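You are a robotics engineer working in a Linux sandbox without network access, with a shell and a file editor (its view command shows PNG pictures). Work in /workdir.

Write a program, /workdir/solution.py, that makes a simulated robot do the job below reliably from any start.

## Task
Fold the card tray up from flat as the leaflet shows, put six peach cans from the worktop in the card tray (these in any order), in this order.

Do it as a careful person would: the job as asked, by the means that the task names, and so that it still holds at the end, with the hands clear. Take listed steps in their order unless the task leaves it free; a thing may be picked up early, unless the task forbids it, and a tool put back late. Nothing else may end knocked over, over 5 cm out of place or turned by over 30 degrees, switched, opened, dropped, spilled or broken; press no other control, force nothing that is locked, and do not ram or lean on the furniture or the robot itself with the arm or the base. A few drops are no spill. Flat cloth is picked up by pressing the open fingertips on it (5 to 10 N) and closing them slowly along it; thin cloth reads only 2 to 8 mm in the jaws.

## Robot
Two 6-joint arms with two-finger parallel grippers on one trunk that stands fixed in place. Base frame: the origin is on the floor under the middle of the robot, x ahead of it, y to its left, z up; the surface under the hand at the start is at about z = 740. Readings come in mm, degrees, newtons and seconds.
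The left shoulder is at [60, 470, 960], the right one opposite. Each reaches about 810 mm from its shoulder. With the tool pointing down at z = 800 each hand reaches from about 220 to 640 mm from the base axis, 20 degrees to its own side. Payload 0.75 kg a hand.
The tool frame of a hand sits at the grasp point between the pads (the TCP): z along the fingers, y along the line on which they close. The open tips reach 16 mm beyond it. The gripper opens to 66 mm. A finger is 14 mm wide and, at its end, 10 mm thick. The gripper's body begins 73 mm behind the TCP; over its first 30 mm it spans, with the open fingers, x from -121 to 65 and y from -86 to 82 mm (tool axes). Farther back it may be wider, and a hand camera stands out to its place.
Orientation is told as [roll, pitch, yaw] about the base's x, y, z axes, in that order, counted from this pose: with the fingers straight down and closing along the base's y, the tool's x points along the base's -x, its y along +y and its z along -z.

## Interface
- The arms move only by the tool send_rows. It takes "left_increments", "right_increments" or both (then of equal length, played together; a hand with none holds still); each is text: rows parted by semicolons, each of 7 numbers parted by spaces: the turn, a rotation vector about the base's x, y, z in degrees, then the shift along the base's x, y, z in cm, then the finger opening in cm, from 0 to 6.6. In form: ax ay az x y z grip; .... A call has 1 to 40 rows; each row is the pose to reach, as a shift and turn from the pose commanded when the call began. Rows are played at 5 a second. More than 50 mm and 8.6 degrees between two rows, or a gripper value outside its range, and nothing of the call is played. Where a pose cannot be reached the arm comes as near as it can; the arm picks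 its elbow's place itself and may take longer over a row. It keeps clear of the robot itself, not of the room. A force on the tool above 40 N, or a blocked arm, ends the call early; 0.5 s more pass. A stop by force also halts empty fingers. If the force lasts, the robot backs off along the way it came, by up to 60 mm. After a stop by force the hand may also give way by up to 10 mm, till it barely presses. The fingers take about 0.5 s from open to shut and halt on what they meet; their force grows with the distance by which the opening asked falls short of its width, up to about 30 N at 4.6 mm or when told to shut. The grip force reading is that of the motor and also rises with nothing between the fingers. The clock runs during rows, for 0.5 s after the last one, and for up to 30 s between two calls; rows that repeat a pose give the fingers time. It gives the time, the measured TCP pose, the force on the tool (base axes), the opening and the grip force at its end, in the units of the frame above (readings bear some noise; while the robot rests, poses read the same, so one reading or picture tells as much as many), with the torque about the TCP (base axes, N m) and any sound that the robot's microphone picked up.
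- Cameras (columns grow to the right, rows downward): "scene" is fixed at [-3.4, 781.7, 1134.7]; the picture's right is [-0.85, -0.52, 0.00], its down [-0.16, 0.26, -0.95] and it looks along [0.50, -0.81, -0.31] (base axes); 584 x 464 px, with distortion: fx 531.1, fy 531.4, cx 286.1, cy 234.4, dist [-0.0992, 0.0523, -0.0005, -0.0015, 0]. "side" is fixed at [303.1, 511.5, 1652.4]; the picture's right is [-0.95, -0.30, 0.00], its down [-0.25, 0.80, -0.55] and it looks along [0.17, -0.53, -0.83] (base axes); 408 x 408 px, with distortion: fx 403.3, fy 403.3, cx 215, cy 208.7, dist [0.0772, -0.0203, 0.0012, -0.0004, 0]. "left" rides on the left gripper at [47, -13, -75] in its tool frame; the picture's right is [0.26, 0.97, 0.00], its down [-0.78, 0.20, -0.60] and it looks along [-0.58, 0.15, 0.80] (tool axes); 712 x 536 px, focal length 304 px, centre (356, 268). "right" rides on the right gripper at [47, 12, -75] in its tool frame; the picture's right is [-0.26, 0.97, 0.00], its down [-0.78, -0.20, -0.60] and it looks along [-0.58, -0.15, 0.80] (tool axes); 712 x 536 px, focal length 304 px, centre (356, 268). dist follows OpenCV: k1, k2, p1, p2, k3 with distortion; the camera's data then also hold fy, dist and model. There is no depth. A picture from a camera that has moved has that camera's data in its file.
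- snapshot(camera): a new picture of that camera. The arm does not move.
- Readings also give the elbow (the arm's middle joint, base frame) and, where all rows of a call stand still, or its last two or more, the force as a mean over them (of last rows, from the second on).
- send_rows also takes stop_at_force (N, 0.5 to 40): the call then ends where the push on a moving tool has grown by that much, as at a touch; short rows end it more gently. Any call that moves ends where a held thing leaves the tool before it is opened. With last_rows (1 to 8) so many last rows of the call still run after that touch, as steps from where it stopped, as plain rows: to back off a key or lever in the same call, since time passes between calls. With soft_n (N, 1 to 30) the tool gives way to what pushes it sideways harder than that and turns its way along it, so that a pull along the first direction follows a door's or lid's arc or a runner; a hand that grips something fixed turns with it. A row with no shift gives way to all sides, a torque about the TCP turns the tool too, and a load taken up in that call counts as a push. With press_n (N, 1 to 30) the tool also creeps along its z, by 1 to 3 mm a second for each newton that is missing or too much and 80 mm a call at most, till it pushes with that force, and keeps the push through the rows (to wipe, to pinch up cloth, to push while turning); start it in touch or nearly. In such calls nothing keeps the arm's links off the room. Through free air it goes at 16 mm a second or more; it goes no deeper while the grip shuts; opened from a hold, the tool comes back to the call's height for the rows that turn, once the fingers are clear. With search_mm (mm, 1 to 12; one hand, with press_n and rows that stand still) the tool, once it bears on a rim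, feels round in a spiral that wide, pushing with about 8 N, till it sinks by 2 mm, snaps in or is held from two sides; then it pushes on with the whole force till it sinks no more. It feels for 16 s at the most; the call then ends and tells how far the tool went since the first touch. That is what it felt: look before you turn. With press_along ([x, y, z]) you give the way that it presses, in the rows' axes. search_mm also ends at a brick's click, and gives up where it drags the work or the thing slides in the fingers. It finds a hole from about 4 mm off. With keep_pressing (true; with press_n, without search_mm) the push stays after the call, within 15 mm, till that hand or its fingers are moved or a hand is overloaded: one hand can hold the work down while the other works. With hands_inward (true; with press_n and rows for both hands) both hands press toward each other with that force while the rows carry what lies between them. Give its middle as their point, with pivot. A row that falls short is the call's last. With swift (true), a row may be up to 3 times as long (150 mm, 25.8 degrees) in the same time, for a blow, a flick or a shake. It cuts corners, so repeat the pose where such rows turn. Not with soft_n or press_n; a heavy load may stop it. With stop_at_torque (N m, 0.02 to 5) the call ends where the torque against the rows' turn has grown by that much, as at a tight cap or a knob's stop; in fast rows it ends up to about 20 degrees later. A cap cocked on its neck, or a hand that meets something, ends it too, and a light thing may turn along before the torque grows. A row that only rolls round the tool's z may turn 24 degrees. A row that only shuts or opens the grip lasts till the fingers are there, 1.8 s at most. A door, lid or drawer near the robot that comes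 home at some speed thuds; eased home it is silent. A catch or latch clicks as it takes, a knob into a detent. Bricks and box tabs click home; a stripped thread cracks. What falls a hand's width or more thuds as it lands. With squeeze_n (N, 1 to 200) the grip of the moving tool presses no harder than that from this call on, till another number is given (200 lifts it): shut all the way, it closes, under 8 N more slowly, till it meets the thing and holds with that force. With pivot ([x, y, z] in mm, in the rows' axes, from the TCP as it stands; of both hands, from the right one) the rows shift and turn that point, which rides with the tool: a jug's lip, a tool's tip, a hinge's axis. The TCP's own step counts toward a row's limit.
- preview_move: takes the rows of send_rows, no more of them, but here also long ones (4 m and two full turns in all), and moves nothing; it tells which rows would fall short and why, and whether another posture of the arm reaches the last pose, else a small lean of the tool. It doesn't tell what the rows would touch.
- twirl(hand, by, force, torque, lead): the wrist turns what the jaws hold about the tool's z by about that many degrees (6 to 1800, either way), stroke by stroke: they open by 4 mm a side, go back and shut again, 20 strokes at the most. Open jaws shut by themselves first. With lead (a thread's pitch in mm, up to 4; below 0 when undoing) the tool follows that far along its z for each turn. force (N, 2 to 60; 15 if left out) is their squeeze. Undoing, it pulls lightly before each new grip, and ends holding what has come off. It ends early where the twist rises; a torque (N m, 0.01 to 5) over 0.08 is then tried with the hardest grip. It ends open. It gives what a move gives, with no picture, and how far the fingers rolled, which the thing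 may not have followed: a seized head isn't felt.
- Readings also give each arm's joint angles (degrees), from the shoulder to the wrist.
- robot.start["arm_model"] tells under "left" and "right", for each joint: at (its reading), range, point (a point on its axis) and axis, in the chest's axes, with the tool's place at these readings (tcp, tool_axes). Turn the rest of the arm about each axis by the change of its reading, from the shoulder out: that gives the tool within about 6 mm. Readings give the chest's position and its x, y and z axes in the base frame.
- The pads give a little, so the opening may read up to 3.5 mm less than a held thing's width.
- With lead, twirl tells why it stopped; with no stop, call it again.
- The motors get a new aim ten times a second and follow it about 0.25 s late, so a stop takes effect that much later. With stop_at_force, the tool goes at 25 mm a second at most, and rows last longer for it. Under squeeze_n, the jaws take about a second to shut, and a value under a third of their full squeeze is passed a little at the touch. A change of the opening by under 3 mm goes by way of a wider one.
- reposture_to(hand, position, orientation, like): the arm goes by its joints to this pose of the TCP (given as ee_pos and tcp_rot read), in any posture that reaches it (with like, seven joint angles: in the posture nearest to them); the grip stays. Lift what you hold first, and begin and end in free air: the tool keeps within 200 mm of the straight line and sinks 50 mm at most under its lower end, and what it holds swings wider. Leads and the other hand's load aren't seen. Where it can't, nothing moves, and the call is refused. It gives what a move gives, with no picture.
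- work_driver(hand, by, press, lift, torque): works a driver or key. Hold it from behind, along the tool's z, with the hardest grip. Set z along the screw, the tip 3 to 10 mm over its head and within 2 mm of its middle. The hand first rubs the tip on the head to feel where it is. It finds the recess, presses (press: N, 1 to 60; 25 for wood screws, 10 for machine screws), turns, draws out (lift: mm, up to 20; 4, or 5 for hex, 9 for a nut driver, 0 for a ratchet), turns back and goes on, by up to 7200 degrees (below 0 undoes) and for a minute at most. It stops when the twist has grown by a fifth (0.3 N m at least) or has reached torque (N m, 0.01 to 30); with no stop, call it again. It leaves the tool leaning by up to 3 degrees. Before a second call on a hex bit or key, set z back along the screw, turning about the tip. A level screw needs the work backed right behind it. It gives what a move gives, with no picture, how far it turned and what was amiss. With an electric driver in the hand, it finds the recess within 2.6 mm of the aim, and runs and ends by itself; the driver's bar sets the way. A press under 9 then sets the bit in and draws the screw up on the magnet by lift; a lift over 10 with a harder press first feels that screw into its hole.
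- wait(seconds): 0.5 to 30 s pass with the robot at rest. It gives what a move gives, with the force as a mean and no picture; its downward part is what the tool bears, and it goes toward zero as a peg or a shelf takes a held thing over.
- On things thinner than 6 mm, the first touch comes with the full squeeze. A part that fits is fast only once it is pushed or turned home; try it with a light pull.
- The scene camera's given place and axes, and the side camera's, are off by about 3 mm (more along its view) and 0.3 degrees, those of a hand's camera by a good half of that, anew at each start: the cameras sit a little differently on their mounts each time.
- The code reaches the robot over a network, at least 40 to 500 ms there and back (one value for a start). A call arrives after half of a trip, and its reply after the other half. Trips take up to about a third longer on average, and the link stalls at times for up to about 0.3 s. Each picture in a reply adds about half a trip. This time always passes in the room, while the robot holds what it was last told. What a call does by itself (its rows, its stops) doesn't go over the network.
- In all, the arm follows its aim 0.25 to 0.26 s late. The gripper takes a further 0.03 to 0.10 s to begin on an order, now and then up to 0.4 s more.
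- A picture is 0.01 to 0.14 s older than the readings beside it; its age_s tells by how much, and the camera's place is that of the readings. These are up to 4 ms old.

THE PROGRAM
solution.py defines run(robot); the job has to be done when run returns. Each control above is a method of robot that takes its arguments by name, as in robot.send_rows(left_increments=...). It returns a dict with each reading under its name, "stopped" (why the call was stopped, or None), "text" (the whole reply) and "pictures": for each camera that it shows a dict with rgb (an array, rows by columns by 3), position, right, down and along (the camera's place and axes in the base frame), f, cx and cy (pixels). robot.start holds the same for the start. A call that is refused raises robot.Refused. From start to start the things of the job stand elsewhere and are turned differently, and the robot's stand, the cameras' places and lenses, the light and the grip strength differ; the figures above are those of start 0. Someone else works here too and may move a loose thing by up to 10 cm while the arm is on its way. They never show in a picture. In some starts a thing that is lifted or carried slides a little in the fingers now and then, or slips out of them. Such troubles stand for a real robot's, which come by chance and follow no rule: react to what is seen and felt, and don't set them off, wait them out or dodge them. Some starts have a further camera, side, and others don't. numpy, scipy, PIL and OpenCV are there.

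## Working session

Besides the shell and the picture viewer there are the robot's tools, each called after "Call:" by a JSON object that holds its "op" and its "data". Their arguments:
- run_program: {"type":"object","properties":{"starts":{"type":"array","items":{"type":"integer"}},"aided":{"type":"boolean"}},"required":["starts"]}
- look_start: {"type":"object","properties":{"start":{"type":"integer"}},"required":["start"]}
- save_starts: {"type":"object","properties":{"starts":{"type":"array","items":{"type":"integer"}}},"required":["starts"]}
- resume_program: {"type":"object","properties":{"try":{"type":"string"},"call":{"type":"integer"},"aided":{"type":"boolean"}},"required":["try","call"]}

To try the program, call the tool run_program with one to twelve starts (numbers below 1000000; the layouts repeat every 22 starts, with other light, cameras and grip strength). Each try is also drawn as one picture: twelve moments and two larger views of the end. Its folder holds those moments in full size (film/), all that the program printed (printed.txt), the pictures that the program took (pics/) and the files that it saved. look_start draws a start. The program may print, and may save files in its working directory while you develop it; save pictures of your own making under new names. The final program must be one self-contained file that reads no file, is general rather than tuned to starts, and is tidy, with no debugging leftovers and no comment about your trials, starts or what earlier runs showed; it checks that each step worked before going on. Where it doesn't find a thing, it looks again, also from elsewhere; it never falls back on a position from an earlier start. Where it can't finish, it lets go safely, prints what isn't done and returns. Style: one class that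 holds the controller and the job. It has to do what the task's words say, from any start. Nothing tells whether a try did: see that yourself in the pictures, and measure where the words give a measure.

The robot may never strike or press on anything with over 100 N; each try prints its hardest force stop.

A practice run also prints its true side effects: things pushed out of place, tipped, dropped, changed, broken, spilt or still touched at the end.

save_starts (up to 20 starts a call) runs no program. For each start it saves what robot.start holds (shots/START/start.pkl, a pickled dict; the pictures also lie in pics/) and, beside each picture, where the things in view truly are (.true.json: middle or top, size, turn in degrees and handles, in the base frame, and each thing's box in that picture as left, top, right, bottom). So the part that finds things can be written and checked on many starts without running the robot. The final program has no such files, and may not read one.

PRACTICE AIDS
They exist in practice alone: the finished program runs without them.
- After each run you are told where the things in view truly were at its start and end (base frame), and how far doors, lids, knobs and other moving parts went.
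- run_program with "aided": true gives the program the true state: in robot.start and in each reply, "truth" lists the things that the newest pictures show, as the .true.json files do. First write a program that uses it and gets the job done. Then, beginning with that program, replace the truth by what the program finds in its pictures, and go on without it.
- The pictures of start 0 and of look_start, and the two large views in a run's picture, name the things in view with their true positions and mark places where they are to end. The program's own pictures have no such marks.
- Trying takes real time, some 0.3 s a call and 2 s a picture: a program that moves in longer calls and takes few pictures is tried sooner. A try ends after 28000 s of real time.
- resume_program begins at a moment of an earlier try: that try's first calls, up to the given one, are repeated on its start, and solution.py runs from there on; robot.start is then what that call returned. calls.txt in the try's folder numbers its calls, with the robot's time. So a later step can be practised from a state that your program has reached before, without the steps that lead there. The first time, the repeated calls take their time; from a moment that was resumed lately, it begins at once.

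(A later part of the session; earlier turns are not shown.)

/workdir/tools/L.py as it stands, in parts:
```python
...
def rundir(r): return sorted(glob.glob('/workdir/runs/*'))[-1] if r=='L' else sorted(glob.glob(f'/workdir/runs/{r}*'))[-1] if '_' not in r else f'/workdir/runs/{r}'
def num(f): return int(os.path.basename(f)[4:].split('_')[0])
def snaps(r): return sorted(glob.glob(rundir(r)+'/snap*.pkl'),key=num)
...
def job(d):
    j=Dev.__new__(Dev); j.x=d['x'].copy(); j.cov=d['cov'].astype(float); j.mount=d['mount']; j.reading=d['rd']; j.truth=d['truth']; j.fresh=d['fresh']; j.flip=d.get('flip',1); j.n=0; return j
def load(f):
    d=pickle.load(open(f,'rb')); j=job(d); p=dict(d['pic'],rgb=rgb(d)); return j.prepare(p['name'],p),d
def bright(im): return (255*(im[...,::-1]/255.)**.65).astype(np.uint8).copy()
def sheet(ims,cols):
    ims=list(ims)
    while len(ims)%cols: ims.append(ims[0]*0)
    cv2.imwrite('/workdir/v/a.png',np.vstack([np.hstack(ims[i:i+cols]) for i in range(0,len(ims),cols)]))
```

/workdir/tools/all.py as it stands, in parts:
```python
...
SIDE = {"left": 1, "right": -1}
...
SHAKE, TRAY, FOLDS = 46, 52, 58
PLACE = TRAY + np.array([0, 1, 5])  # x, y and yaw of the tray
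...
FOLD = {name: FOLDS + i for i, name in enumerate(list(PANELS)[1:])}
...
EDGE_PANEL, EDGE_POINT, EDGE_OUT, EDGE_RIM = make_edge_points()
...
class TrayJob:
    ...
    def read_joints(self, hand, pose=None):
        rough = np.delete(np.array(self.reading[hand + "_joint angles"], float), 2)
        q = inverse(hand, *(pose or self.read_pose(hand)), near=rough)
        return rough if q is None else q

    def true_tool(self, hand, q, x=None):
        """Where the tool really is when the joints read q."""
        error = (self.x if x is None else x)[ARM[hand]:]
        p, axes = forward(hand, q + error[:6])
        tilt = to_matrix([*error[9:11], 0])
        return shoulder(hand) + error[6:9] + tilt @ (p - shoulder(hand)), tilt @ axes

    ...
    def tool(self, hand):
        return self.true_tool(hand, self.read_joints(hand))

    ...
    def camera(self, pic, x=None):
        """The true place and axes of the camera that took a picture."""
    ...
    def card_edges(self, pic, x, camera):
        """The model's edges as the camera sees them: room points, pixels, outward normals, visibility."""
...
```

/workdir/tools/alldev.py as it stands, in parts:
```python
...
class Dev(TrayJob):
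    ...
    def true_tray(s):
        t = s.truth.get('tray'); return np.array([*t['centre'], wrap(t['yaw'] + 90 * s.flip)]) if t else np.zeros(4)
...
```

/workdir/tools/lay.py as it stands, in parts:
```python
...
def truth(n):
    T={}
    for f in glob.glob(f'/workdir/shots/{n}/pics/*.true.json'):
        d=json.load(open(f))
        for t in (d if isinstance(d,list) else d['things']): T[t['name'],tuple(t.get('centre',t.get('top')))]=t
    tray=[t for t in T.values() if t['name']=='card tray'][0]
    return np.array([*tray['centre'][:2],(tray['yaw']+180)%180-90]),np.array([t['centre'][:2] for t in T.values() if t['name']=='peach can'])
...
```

```bash
cd /workdir; grep -n -E "place|INTERRUPTED|==|dragged|!!" runs/050_start14/log.txt | cut -c1-260 | head -90; cat tools/L.py tools/mont.py tools/t_cans.py tools/dry.py
```

```text
4:25 place [402.  25.   0.] 13 -14 edge 249.0
6:   32 dragged l(31,75,5) lag(-8,-12,-0) F20 g0 r(-40,-103,6) lag(4,-8,-1) F20 g0 | 405,40,-3  
9:37 place [402.  25.   0.] 13 4 edge 249.0
10:37 == ('crack_wall', 1)
16:51 place [402.  25.   0.] 13 3 edge 249.0
18:   58 dragged l(33,86,4) lag(-6,-10,-0) F20 g0 r(-37,-91,4) lag(3,-6,-1) F20 g0 | 402,33,-3  
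21:63 place [402.  25.   0.] 13 11 edge 249.0
22:63 == ('crack_wall', 1)
29:80 place [402.  25.   0.] 13 10 edge 249.0
30:80 == ('crack_wall', 1)
35:  !! 94 ['stopped in row 2 (right hand): the force on the tool passed its limit at 40 N (the readings are from after the stop); the commanded pose is now the measured one']
36:94 INTERRUPTED stopped in row 2 (right hand): the force on the tool passed its limit at 40 N (the readings are from after the stop); the commanded pose is now the measured one
39:102 place [402.  25.   0.] 13 12 edge 249.0
40:102 == ('crack_wall', 1)
47:120 place [402.  25.   0.] 13 11 edge 249.0
48:120 == ('raise_wall', 1)
59:142 place [399.   23.3  -2.1] 14 14 edge 249.0
60:142 == ('crack_wall', -1)
67:159 place [408.  30.   0.] 14 13 edge 249.0
68:159 == ('crack_wall', -1)
75:177 place [408. -10.   0.] 13 12 edge 249.0
76:177 == ('crack_wall', -1)
83:195 place [426.  25.   0.] 13 13 edge 249.0
84:195 == ('raise_wall', -1)
95:217 place [408.  25.   0.] 13 10 edge 249.0
96:217 == ('turn_ears', 1)
102:236 place [408.  25.   0.] 13 13 edge 249.0
103:236 == ('turn_ears', -1)
109:255 place [408.  30.   0.] 14 13 edge 249.0
110:255 == ('crack_end', -1)
117:272 place [408.  30.   0.] 14 14 edge 249.0
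118:272 == ('raise_end', -1)
126:292 place [408.  25.   0.] 14 12 edge 249.0
127:292 == ('roll_end', -1)
135:  !! 313 ['heard: click, click']
142:327 place [408. -10.   0.] 13 -27 edge 249.0
144:  !! 333 ['stopped in row 5 (left hand): the force on the tool passed its limit at 40 N (the readings are from after the stop); the commanded pose is now the measured one']
145:333 INTERRUPTED stopped in row 5 (left hand): the force on the tool passed its limit at 40 N (the readings are from after the stop); the commanded pose is now the measured one
148:341 place [426.  -5.   0.] 13 -24 edge 249.0
150:  !! 347 ['stopped in row 4 (right hand): the force on the tool passed its limit at 40 N (the readings are from after the stop); the commanded pose is now the measured one']
151:347 INTERRUPTED stopped in row 4 (right hand): the force on the tool passed its limit at 40 N (the readings are from after the stop); the commanded pose is now the measured one
154:355 place [426.  -5.   0.] 13 -20 edge 249.0
156:  !! 361 ['stopped in row 4 (right hand): the force on the tool passed its limit at 40 N (the readings are from after the stop); the commanded pose is now the measured one']
157:361 INTERRUPTED stopped in row 4 (right hand): the force on the tool passed its limit at 40 N (the readings are from after the stop); the commanded pose is now the measured one
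160:369 place [438.   0.   0.] 13 -23 edge 249.0
162:  !! 375 ['stopped in row 3 (right hand): the force on the tool passed its limit at 40 N (the readings are from after the stop); the commanded pose is now the measured one']
163:375 INTERRUPTED stopped in row 3 (right hand): the force on the tool passed its limit at 40 N (the readings are from after the stop); the commanded pose is now the measured one
166:383 == ('crack_end', 1)
172:396 == ('crack_end', 1)
178:409 == ('crack_end', 1)
185:426 == ('raise_end', 1)
193:446 == ('crack_end', 1)
200:463 == ('raise_end', 1)
208:483 place [414.  20.   0.] 14 14 edge 249.0
209:483 == ('roll_end', 1)
218:  !! 506 ['heard: click, click']
225:526 == ('pack_can', 0)
233:549 == ('pack_can', 0)
241:572 == ('pack_can', 0)
249:595 == ('pack_can', 0)
257:618 == ('pack_can', 0)
265:641 == ('pack_can', 0)
273:664 == ('pack_can', 0)
281:687 == ('pack_can', 0)
284:  !! 693 ['stopped in row 3 (right hand): the held thing left the tool; the commanded pose is now the measured one']
285:693 INTERRUPTED stopped in row 3 (right hand): the held thing left the tool; the commanded pose is now the measured one
import sys,glob,pickle,os; sys.path.insert(0,'/workdir/tools')
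from alldev import *
def rundir(r): return sorted(glob.glob('/workdir/runs/*'))[-1] if r=='L' else sorted(glob.glob(f'/workdir/runs/{r}*'))[-1] if '_' not in r else f'/workdir/runs/{r}'
def num(f): return int(os.path.basename(f)[4:].split('_')[0])
def snaps(r): return sorted(glob.glob(rundir(r)+'/snap*.pkl'),key=num)
def rgb(d): return d['pic']['rgb'] if 'rgb' in d['pic'] else cv2.imdecode(d['jpg'],1)
def job(d):
    j=Dev.__new__(Dev); j.x=d['x'].copy(); j.cov=d['cov'].astype(float); j.mount=d['mount']; j.reading=d['rd']; j.truth=d['truth']; j.fresh=d['fresh']; j.flip=d.get('flip',1); j.n=0; return j
def load(f):
    d=pickle.load(open(f,'rb')); j=job(d); p=dict(d['pic'],rgb=rgb(d)); return j.prepare(p['name'],p),d
def bright(im): return (255*(im[...,::-1]/255.)**.65).astype(np.uint8).copy()
def sheet(ims,cols):
    ims=list(ims)
    while len(ims)%cols: ims.append(ims[0]*0)
    cv2.imwrite('/workdir/v/a.png',np.vstack([np.hstack(ims[i:i+cols]) for i in range(0,len(ims),cols)]))
from L import *
# mont.py run cols width [numbers | a-b | cam] [+ : overlay model at next snapshot's estimate]
cols=int(sys.argv[2]); W=int(sys.argv[3]); sel=sys.argv[4:]; fs=snaps(sys.argv[1]); ims=[]
rng=[tuple(map(int,a.split('-'))) for a in sel if '-' in a]; cams=[a for a in sel if a.isalpha()]; ns=[int(a) for a in sel if a.isdigit()]
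for i,f in enumerate(fs):
    n=num(f)
    if (ns or rng) and not (n in ns or any(a<=n<=b for a,b in rng)) or cams and f.split('_')[-1][:-4] not in cams: continue
    pic,d=load(f); im=bright(pic['rgb'])
    if '+' in sel:
        k=i+1
        while k<len(fs)-1 and num(fs[k])==num(fs[k-1])+1 and not fs[k].endswith(('scene.pkl','side.pkl')): k+=1
        j=job(pickle.load(open(fs[min(k,len(fs)-1)],'rb'))); j.x[SHAKE:SHAKE+6]=0
        _,px,_,seen=j.card_edges(pic,j.x,j.camera(pic))
        for p in px[seen]: cv2.circle(im,tuple(np.int32(np.clip(p,-999,2000)*8)),8,(255,255,0),-1,shift=3)
    im=cv2.resize(im,(W,int(W*.76)),interpolation=cv2.INTER_AREA if W<600 else cv2.INTER_CUBIC)
    cv2.putText(im,os.path.basename(f)[4:-4],(4,16),0,.55,(0,255,255),2); ims.append(im)
sheet(ims,cols)
from L import *
from lay import truth
ims=[]
for r in sys.argv[1:]:
    P=[load(f)[0] for f in snaps(r)][:13]; st=pickle.load(open(sorted(glob.glob(rundir(r)+'/state*.pkl'),key=lambda f:int(f.split('state')[-1][:-4]))[0],'rb')); j=Dev.__new__(Dev); j.__dict__.update(st); j.x[SHAKE:SHAKE+6]=0
    use=[P[0]]+P[1:3]+P[-4:]; lid,body=j.can_map(use); sc=np.minimum(lid,2*body); cans=np.array([t['centre'][:2] for t in j.cans_true]); cans=truth(int(r.split('start')[1]))[1]
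    for c in j.find_cans(use):
        i=tuple(np.int32((c[:2]-GRID[0,0])/CELL+.5)); d=cans-c[:2]; print(r,c[:2],-d[np.abs(d).sum(1).argmin()],'%.2f %.2f'%(lid[i],body[i]))
    for c in cans: sc[np.linalg.norm(GRID-c,axis=2)<46]=0
    print('ghost',sc.max(),GRID[np.unravel_index(sc.argmax(),sc.shape)])
    g=lambda a: cv2.cvtColor(np.uint8(np.clip(a*70+60,0,255)),8)[::-1,::-1]
    ims+=[bright(np.dstack([j.from_above(p,p['rgb'][...,k]) for k in range(3)]))[::-1,::-1] for p in (P[0],P[1],P[2],P[-4],P[-1])]+[g(lid),g(body),g(np.minimum(lid,2*body))]
sheet(ims,4)
import sys; sys.path.insert(0,'/workdir/tools')
from lay import *
np.set_printoptions(precision=0,suppress=True,linewidth=200)
class R: pass
class Dry(TrayJob):
    def note(s,t):
        if t.startswith('=='): s.step=t[5:].split("'")[0]
        if t.startswith('plan'): s.plans.append(t.split()[-4]+'/'+t.split()[-1])
    def note_state(s,t): pass
    def call(s,*a,**k): pass
    def locate(s,*a,**k): return []
    def look_for_cans(s,p): pass
    def find_cans(s,p): return []
    def find_lid(s,h,can): s.cans=[c for c in s.cans if c is not can]; s.held=h; return can
    def read_joints(s,h,pose=None): return s.driven[h] if hasattr(s,'driven') else TrayJob.read_joints(s,h)
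    def drag(s,g): s.step='drag'; s.drags.append(g); TrayJob.drag(s,g)
    def recover(s): raise Unfinished('stop in '+s.step)
    def survey(s): s.step='survey'; TrayJob.survey(s)
    def play(s,paths,**o):
        g=s.least_gap(paths); c=min(gap_to_cans(r,s.cans) for rows in paths.values() for r in rows); m=min(s.comfort(h,r) for h,rows in paths.items() for r in rows)
        s.rec[s.step]=np.minimum(s.rec.get(s.step,999),[g,c,m])
        for h,rows in paths.items():
            s.commands_for(h,rows); s.reading[h+'_grip_width']=60
        s.clicks=2
        if s.step=='pack_can' and s.held and rows[-1].grip==63: r=s.aim[s.held]; s.cans.append(np.append((r.p+9*r.axes[:,2])[:2],740)); s.held=None
for n in map(int,sys.argv[1:]) if sys.argv[1:] else range(22):
    r=R(); r.start=pickle.load(open(f'/workdir/shots/{n}/start.pkl','rb')); tr,cans=truth(n)
    j=Dry(r); j.x[PLACE]=tr; j.cans=[np.append(c,740.) for c in cans]; j.table_edge=j.find_table_edge(j.prepare('scene',r.start['pictures']['scene'])); j.rec={}; j.drags=[]; j.plans=[]; j.held=None
    for h,s in SIDE.items(): j.aim[h]=Row(np.array([290,260*s,1020.]),TOOL_DOWN,66,np.zeros(3)); j.driven[h]=inverse(h,*j.aim[h][:2])
    try:
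        j.step='out'; x=j.overview()[0]
        for v in (j.overview(),(x, 130, 140, 6, 0, 20), (x + 50, 150, 110, 27, 0, 90), (x + 10, 130, 100, 17, -6, -10),(300,300,240),(450,300,240,0,-15)): j.go({h:j.viewing(h,*v) for h in SIDE},130)
        j.work(); e=''
    except Unfinished as u: e=f'FAIL {j.step} {u}'
    print(n,tr,j.table_edge,*j.drags,{k:v.round().astype(int).tolist() for k,v in j.rec.items() if (v<[3,5,6]).any()},*j.plans,e)
```

```bash
cd /workdir; sed -n 105,147p runs/050_start11/log.txt | cut -c1-250; ls runs/050_start11 | head -30; ls runs/050_start11/pics | sed -n 1,5p; sed -n 305,326p runs/050_start11/calls.txt | cut -c1-400
```

```text
265 look m666 at 420,-24,1 err [ 3.6 -0.1 -0.3 -1.6] W+92 W-83 E++83/86 E-+89/85 E+-85/87 E--86/87 O-51/51 T-10/10
STATE 265 
265 == ('roll_end', -1)
269 look m543 at 419,-24,2 err [ 3.5 -0.1 -0.3 -1.4] W+92/89 W-83/85 E++83/86 E-+89/85 E+-85 E--86 O-52/51 T-9/10
   273 up r(-2,-100,95) lag(2,-2,0) F8 g4 | 416,-24,3  E+-90 E--90
   275 100 r(-2,-98,45) lag(2,2,2) F11 g55 | 416,-24,3  O-81 T-91 I-17
   277 130 r(-1,-99,29) lag(1,3,1) F7 g39 | 416,-24,3  O-88 T-98 I-34
   279 180 r(0,-104,27) lag(-0,-5,-10) F7 g19 | 416,-23,3  I-62
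   282 astride r(-2,-95,8) lag(2,1,3) F2 g36 | 418,-21,2  W-86 T-91 I-59
   284 squeezed r(-1,-108,9) lag(1,2,2) F7 g8 | 418,-21,2  O-90 T-71 I-109
   287 8 r(-3,-112,3) lag(3,4,5) F10 g9 | 417,-25,2  
   289 14 r(-2,-112,3) lag(2,4,2) F20 g9 | 417,-25,2  T-74 I-107
   291 21 r(-2,-112,3) lag(2,4,0) F28 g9 | 417,-25,2  
   294 off r(-0,-108,75) lag(-0,0,0) F4 g40 | 419,-23,2  T-76 I-103
296 look m382 at 422,-26,2 err [ 2.7 -3.5 -0.3 -0. ] W+92/89 W-83/86 E++83 E-+89/84 E+-85/90 E--86/90 O-94/90 T-85/76 I-95/103
  !! 298 ['heard: click, click']
   299 seated r(-1,-108,56) lag(1,1,-0) F19 g40 | 419,-23,2  T-88 I-91
304 look m555 at 425,-24,2 err [ 7.   1.  -0.3 -0.3] W+92 W-83/86 E++83/84 E-+89/84 E+-85 E--86/90 O-87/89 T-90/88 I-90/91
STATE 304 
304 place [396. -70.   0.] 13 -19 edge 291.0
308 look m504 at 424,-24,2 err [ 5.7  1.3 -0.3 -0.3] W+92/89 W-83/86 E++83/84 E-+89/84 E+-85 E--86 O-88/89 T-90/88 I-90/91
  !! 310 ['stopped in row 3 (left hand): the force on the tool passed its limit at 40 N (the readings are from after the stop); the commanded pose is now the measured one']
310 INTERRUPTED stopped in row 3 (left hand): the force on the tool passed its limit at 40 N (the readings are from after the stop); the commanded pose is now the measured one
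318 look m560 at 422,-17,1 err [ 6.4  0.7 -0.3 -0.4] W+92 W-83/86 E++83/84 E-+89/84 E+-85 E--86/90 O-88/89 T-90/88 I-90/91
STATE 318 
318 place [396. -70.   0.] 13 -19 edge 291.0
322 look m505 at 422,-17,1 err [ 6.   1.3 -0.3 -0.4] W+92/89 W-83/86 E++83/84 E-+89/84 E+-85 E--86 O-88/89 T-90/88 I-90/91
  !! 324 ['stopped in row 4 (right hand): the force on the tool passed its limit at 40 N (the readings are from after the stop); the commanded pose is now the measured one']
324 INTERRUPTED stopped in row 4 (right hand): the force on the tool passed its limit at 40 N (the readings are from after the stop); the commanded pose is now the measured one
332 look m559 at 419,-14,-1 err [ 5.4  1.  -0.3  0.5] W+92 W-83/86 E++83/84 E-+89/84 E+-85 E--86/90 O-88/89 T-90/88 I-90/91
STATE 332 
332 place [414. -75.   5.] 12 -19 edge 291.0
336 look m502 at 419,-14,-1 err [ 5.3  1.3 -0.3  0.4] W+92/89 W-83/86 E++83/84 E-+89/84 E+-85 E--86 O-88/89 T-90/88 I-90/91
  !! 338 ['stopped in row 5 (right hand): the force on the tool passed its limit at 40 N (the readings are from after the stop); the commanded pose is now the measured one']
338 INTERRUPTED stopped in row 5 (right hand): the force on the tool passed its limit at 40 N (the readings are from after the stop); the commanded pose is now the measured one
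346 look m555 at 419,-11,-2 err [ 6.6  1.5 -0.3  0. ] W+93 W-83/86 E++82/84 E-+89/84 E+-85 E--86/90 O-88/89 T-90/88 I-90/91
STATE 346 
346 place [396. -70.   0.] 13 -23 edge 291.0
350 look m500 at 418,-11,-2 err [ 6.4  1.6 -0.3 -0. ] W+93/89 W-83/86 E++82/84 E-+89/84 E+-85 E--86 O-88/89 T-90/88 I-90/91
  !! 352 ['stopped in row 5 (right hand): the force on the tool passed its limit at 40 N (the readings are from after the stop); the commanded pose is now the measured one']
352 INTERRUPTED stopped in row 5 (right hand): the force on the tool passed its limit at 40 N (the readings are from after the stop); the commanded pose is now the measured one
360 look m556 at 413,-11,-4 err [ 4.4  1.5 -0.3 -0.1] W+93 W-83/86 E++82/84 E-+89/84 E+-85 E--86/90 O-88/89 T-90/88 I-90/91
STATE 360 
calls.txt
film
film.png
log.txt
pics
printed.txt
snap003_scene.pkl
snap005_left.pkl
snap006_right.pkl
snap008_left.pkl
snap009_right.pkl
snap011_left.pkl
snap012_right.pkl
snap014_left.pkl
snap015_right.pkl
snap017_left.pkl
snap018_right.pkl
snap020_left.pkl
snap021_right.pkl
snap023_scene.pkl
snap024_left.pkl
snap025_right.pkl
snap027_scene.pkl
snap028_left.pkl
snap029_right.pkl
snap032_side.pkl
snap035_scene.pkl
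snap036_left.pkl
snap037_right.pkl
snap039_scene.pkl
000_left.json
000_left.png
000_right.json
000_right.png
000_scene.json
305 727.3 s send_rows
306 727.5 s snapshot
307 728.0 s snapshot
308 728.6 s snapshot
309 734.2 s send_rows
310 735.5 s send_rows
311 738.4 s send_rows
312 741.3 s send_rows
313 742.4 s reposture_to
314 743.3 s reposture_to
315 745.7 s send_rows
316 745.9 s snapshot
317 746.4 s snapshot
318 746.9 s snapshot
319 753.4 s send_rows
320 753.6 s snapshot
321 754.0 s snapshot
322 754.6 s snapshot
323 760.6 s send_rows
324 762.0 s send_rows
325 764.9 s send_rows
326 768.1 s send_rows
```

```bash
cd /workdir/tools; python mont.py 050_start11 3 520 299-324
```

```text
(no output)
```

View /workdir/v/a.png

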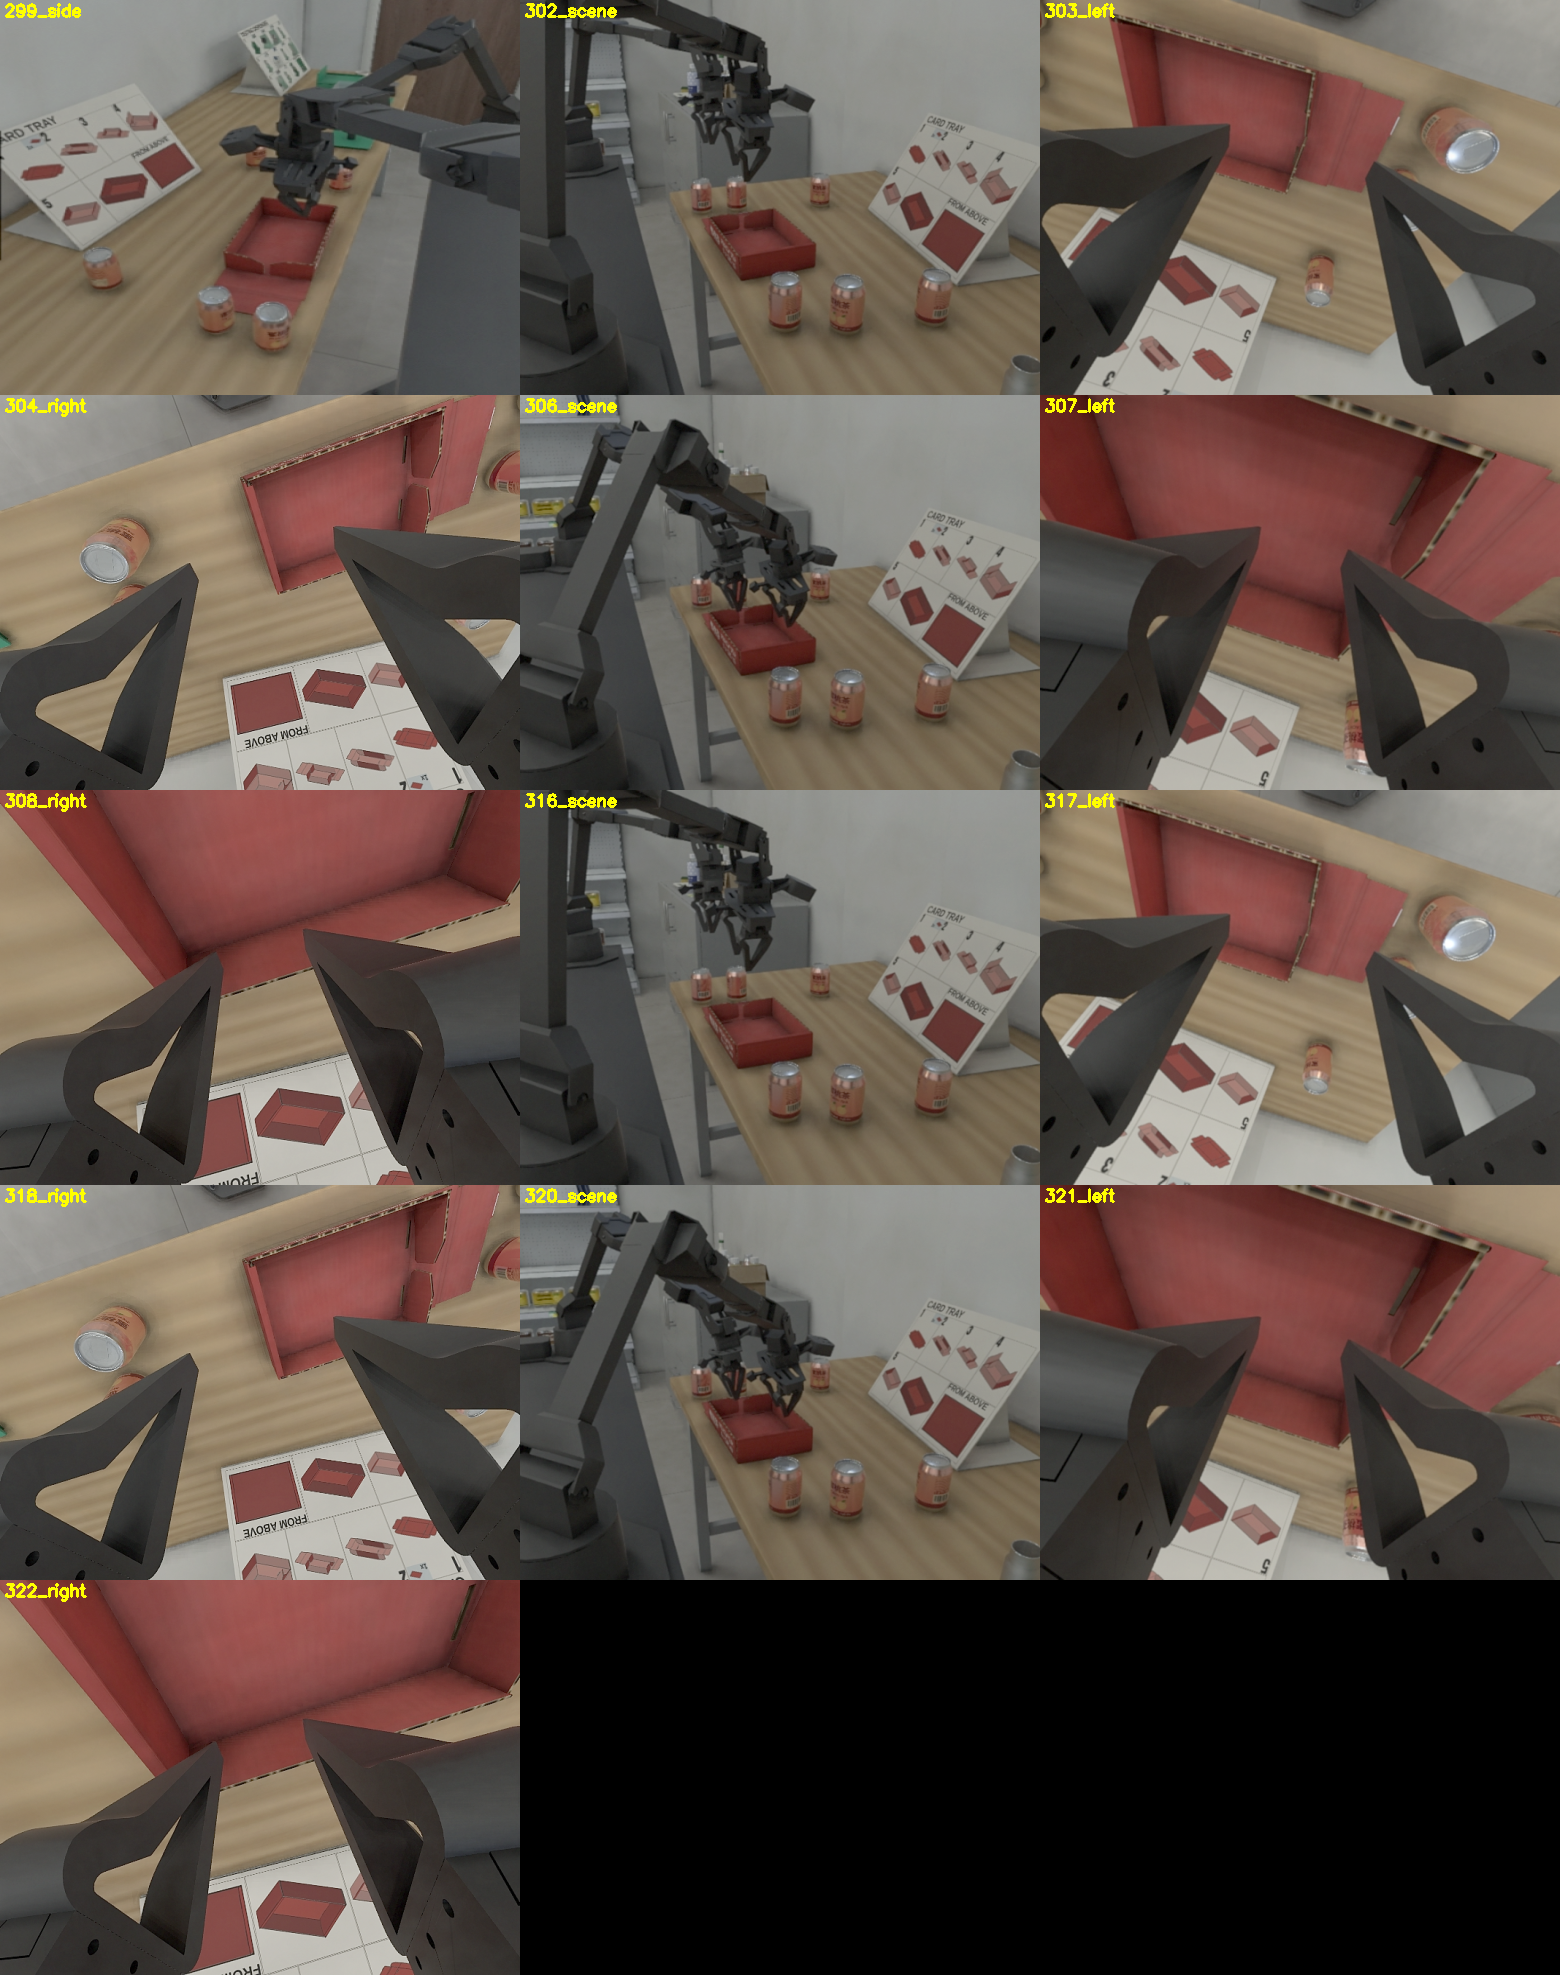

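```bash
cd /workdir; sed -n 218,262p runs/050_start14/log.txt | cut -c1-250; cd tools; python mont.py 050_start14 4 480 528-549
```

```text
  !! 506 ['heard: click, click']
   507 14 l(-3,111,4) lag(3,-3,1) F19 g9 | 404,19,-3  T+80 I+100
   510 off l(1,109,77) lag(-1,-1,-2) F3 g40 | 409,16,-4  
512 look m358 at 415,18,-4 err [5.8 1.7 0.3 0.3] W+92/88 W-84/86 E++87/90 E-+86/90 O+93/90 T+85/80 I+95/99 E+-85 E--85 O-90 T-91/89 I-90
   515 seated l(-3,109,57) lag(3,-2,-1) F23 g40 | 409,16,-4  T+89 I+90
520 look m469 at 416,15,-3 err [ 7.4 -0.5  0.3  0.5] W+92 W-84 E++87 E-+86/90 O+92/89 T+90/89 I+90/90 E+-85 E--85/90 O-90/89 T-91/89 I-90/90
STATE 526 
526 == ('pack_can', 0)
526 plan left [309.  273.  740.3] (37, 0) 13 -38 -51 10
   531 grip l(-126,253,54) lag(1,-2,2) F11 g52 | 409,16,-4  
534 look m339 at 416,15,-3 err [ 7.1 -0.6  0.3  0.5] W+92 W-84 E++87 E-+86/90 O+92/89 T+90/89 I+90/90 E+-85 E--85/90 O-90/89 T-91/89 I-91/90
   536 over l(37,-1,169) lag(1,0,-3) F12 g52 | 409,16,-4  
   538 down l(35,0,57) lag(2,-1,1) F4 g52 | 409,16,-4  
543 look m454 at 416,15,-3 err [ 7.3 -0.7  0.4  0.6] W+92 W-84 E++87 E-+86/90 O+92/89 T+90/89 I+90/90 E+-85 E--85/90 O-90/89 T-91/89 I-91/90
STATE 549 
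549 == ('pack_can', 0)
549 plan right [ 321.  -345.   740.4] (37, 0) 13 -54 45 30
   554 grip r(-71,-366,55) lag(1,1,2) F6 g52 | 409,16,-4  
557 look m485 at 416,15,-3 err [ 6.8 -1.   0.4  0.6] W+92 W-84/86 E++87 E-+86/90 O+92/89 T+90/89 I+90/90 E+-85 E--85/90 O-90 T-91/89 I-91
   559 over r(39,2,169) lag(0,0,-2) F9 g52 | 409,16,-4  
   561 down r(50,14,106) lag(-10,-11,-46) F21 g52 | 409,16,-4  
566 look m457 at 416,15,-3 err [ 7.1 -0.6  0.4  0.6] W+92 W-84 E++87 E-+86/90 O+92/89 T+90/89 I+90/90 E+-85 E--85/90 O-90/89 T-91/89 I-91/90
STATE 572 
572 == ('pack_can', 0)
572 plan left [405.  327.  740.4] (37, 0) 14 57 -51 20
   577 grip l(-27,314,55) lag(-0,-1,1) F5 g52 | 409,16,-4  
580 look m446 at 416,15,-3 err [ 7.  -0.5  0.4  0.6] W+92 W-84 E++87 E-+86/90 O+92/89 T+90/89 I+90/90 E+-85 E--84/90 O-90/89 T-91/89 I-91/90
   582 over l(39,-4,169) lag(-1,2,-3) F10 g52 | 409,16,-4  
   584 down l(48,-14,101) lag(-9,11,-42) F21 g52 | 409,16,-4  
589 look m458 at 416,15,-3 err [ 7.2 -0.7  0.4  0.6] W+92 W-84 E++87 E-+86/90 O+92/89 T+90/89 I+90/90 E+-85 E--84/90 O-90/89 T-91/89 I-91/90
STATE 595 
595 == ('pack_can', 0)
595 plan right [ 411.  -306.   740.4] (37, 0) 13 -55 45 30
   600 grip r(16,-326,57) lag(-0,2,0) F6 g52 | 409,16,-4  
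603 look m485 at 416,15,-3 err [ 7.  -1.2  0.5  0.6] W+92 W-84 E++87 E-+86/90 O+92/89 T+90/89 I+90/90 E+-85/90 E--84 O-90/89 T-91/89 I-91/90
   605 over r(38,1,171) lag(1,1,-4) F9 g52 | 414,22,-3  
   607 down r(50,16,104) lag(-10,-13,-44) F21 g52 | 414,22,-3  
612 look m412 at 418,20,-4 err [ 3.8 -2.2  0.5 -0.6] W+92 W-84 E++87 E-+86/90 O+92/89 T+90/90 I+90/90 E+-85 E--84/90 O-90/89 T-91/89 I-91/90
STATE 618 
618 == ('pack_can', 0)
618 plan right [ 504.  -297.   740.5] (37, 0) 13 -39 44 30
   623 grip r(110,-313,55) lag(0,1,1) F5 g52 | 414,22,-3  
626 look m447 at 418,20,-4 err [ 4.  -2.   0.5 -0.6] W+92 W-84 E++87 E-+86/90 O+92/89 T+90/90 I+90/90 E+-85/90 E--84 O-90/89 T-91/89 I-91/90
   628 over r(40,-0,171) lag(-1,3,-5) F10 g52 | 415,23,-3  
   630 down r(49,16,105) lag(-10,-12,-46) F21 g52 | 415,23,-3  
```

View /workdir/v/a.png

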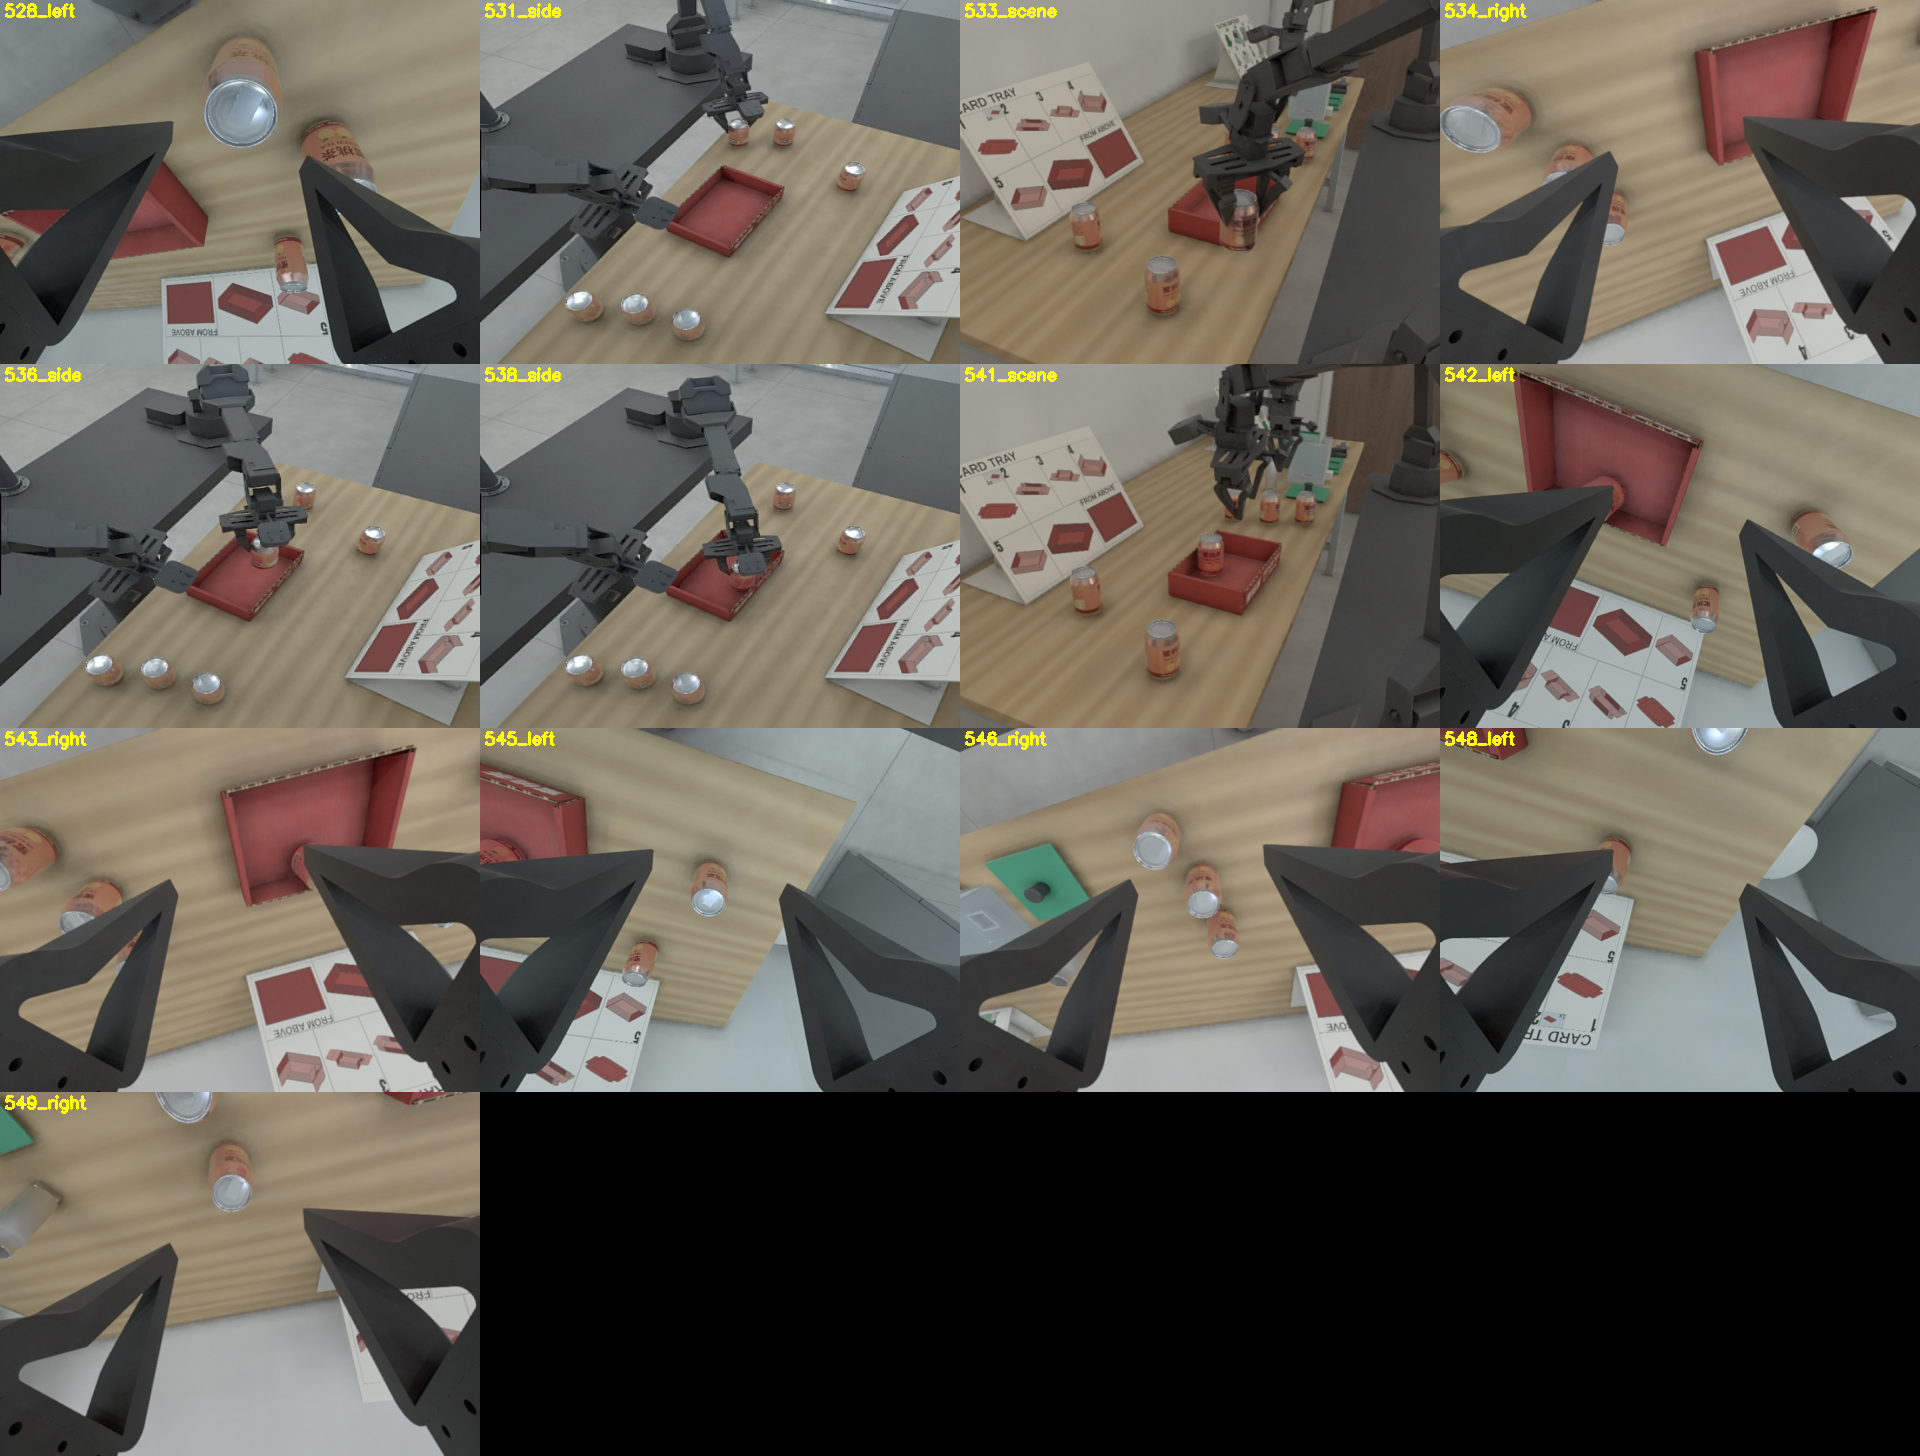

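```bash
cd /workdir/tools; cat > t_true.py <<'E'
from L import *
# t_true.py run n... : overlay model at TRUE tray state, with cameras from the first state's calibration (cyan) 
r=sys.argv[1]; st=pickle.load(open(sorted(glob.glob(rundir(r)+'/state*.pkl'),key=lambda f:int(f.split('state')[-1][:-4]))[0],'rb'))
ims=[]
for f in snaps(r):
    if str(num(f)) not in sys.argv[2:]: continue
    pic,d=load(f); j=job(d); im=bright(pic['rgb']); now=j.x.copy(); j.x[:TRAY]=st['x'][:TRAY]; j.x[SHAKE:SHAKE+6]=0
    t=j.true_tray(); j.x[PLACE]=t[[0,1,3]]
    for k,i in FOLD.items(): j.x[i]=j.truth.get(k,0)
    im=cv2.resize(im,None,fx=2,fy=2,interpolation=cv2.INTER_CUBIC)
    _,px,_,seen=j.card_edges(pic,j.x,j.camera(pic))
    for p,rim in zip(px[seen],EDGE_RIM[seen]): cv2.circle(im,tuple(np.int32(np.clip(p*2+.5,-999,2000)*8)),10,(255,255,0) if not rim else (0,255,0),-1,shift=3)
    c=np.int32(np.clip(px[seen].mean(0)*2,[450,300],np.array(im.shape[1::-1])-[450,300])); ims.append(im[c[1]-300:c[1]+300,c[0]-450:c[0]+450])
    print(num(f),'arm drift',*[ (j.true_tool(h,j.read_joints(h),now)[0]-j.tool(h)[0]) for h in SIDE],[ (c['centre'],c.get('tilt')) for c in d['raw'] if c['name']=='peach can' and abs(c['centre'][1])<100],t)
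sheet(ims,2)
E
python t_true.py 050_start14 254 255 519 520 541 542
```

```text
254 arm drift [ 1.1  0.1 -0.4] [ 1.1  0.  -0.5] [] [397.  24. 742.  -2.]
255 arm drift [ 1.1  0.1 -0.4] [ 1.1  0.  -0.5] [] [397.  24. 742.  -2.]
519 arm drift [0.6 0.4 0.1] [ 0.5 -0.4 -0.1] [] [409.  16. 741.  -4.]
520 arm drift [0.6 0.4 0.1] [ 0.5 -0.4 -0.1] [] [409.  16. 741.  -4.]
541 arm drift [0.5 0.4 0.2] [ 0.5 -0.5 -0.1] [([450.0, 12.0, 788.0], 0)] [409.  16. 741.  -4.]
542 arm drift [0.5 0.4 0.2] [ 0.5 -0.5 -0.1] [([450.0, 12.0, 788.0], 0)] [409.  16. 741.  -4.]
```

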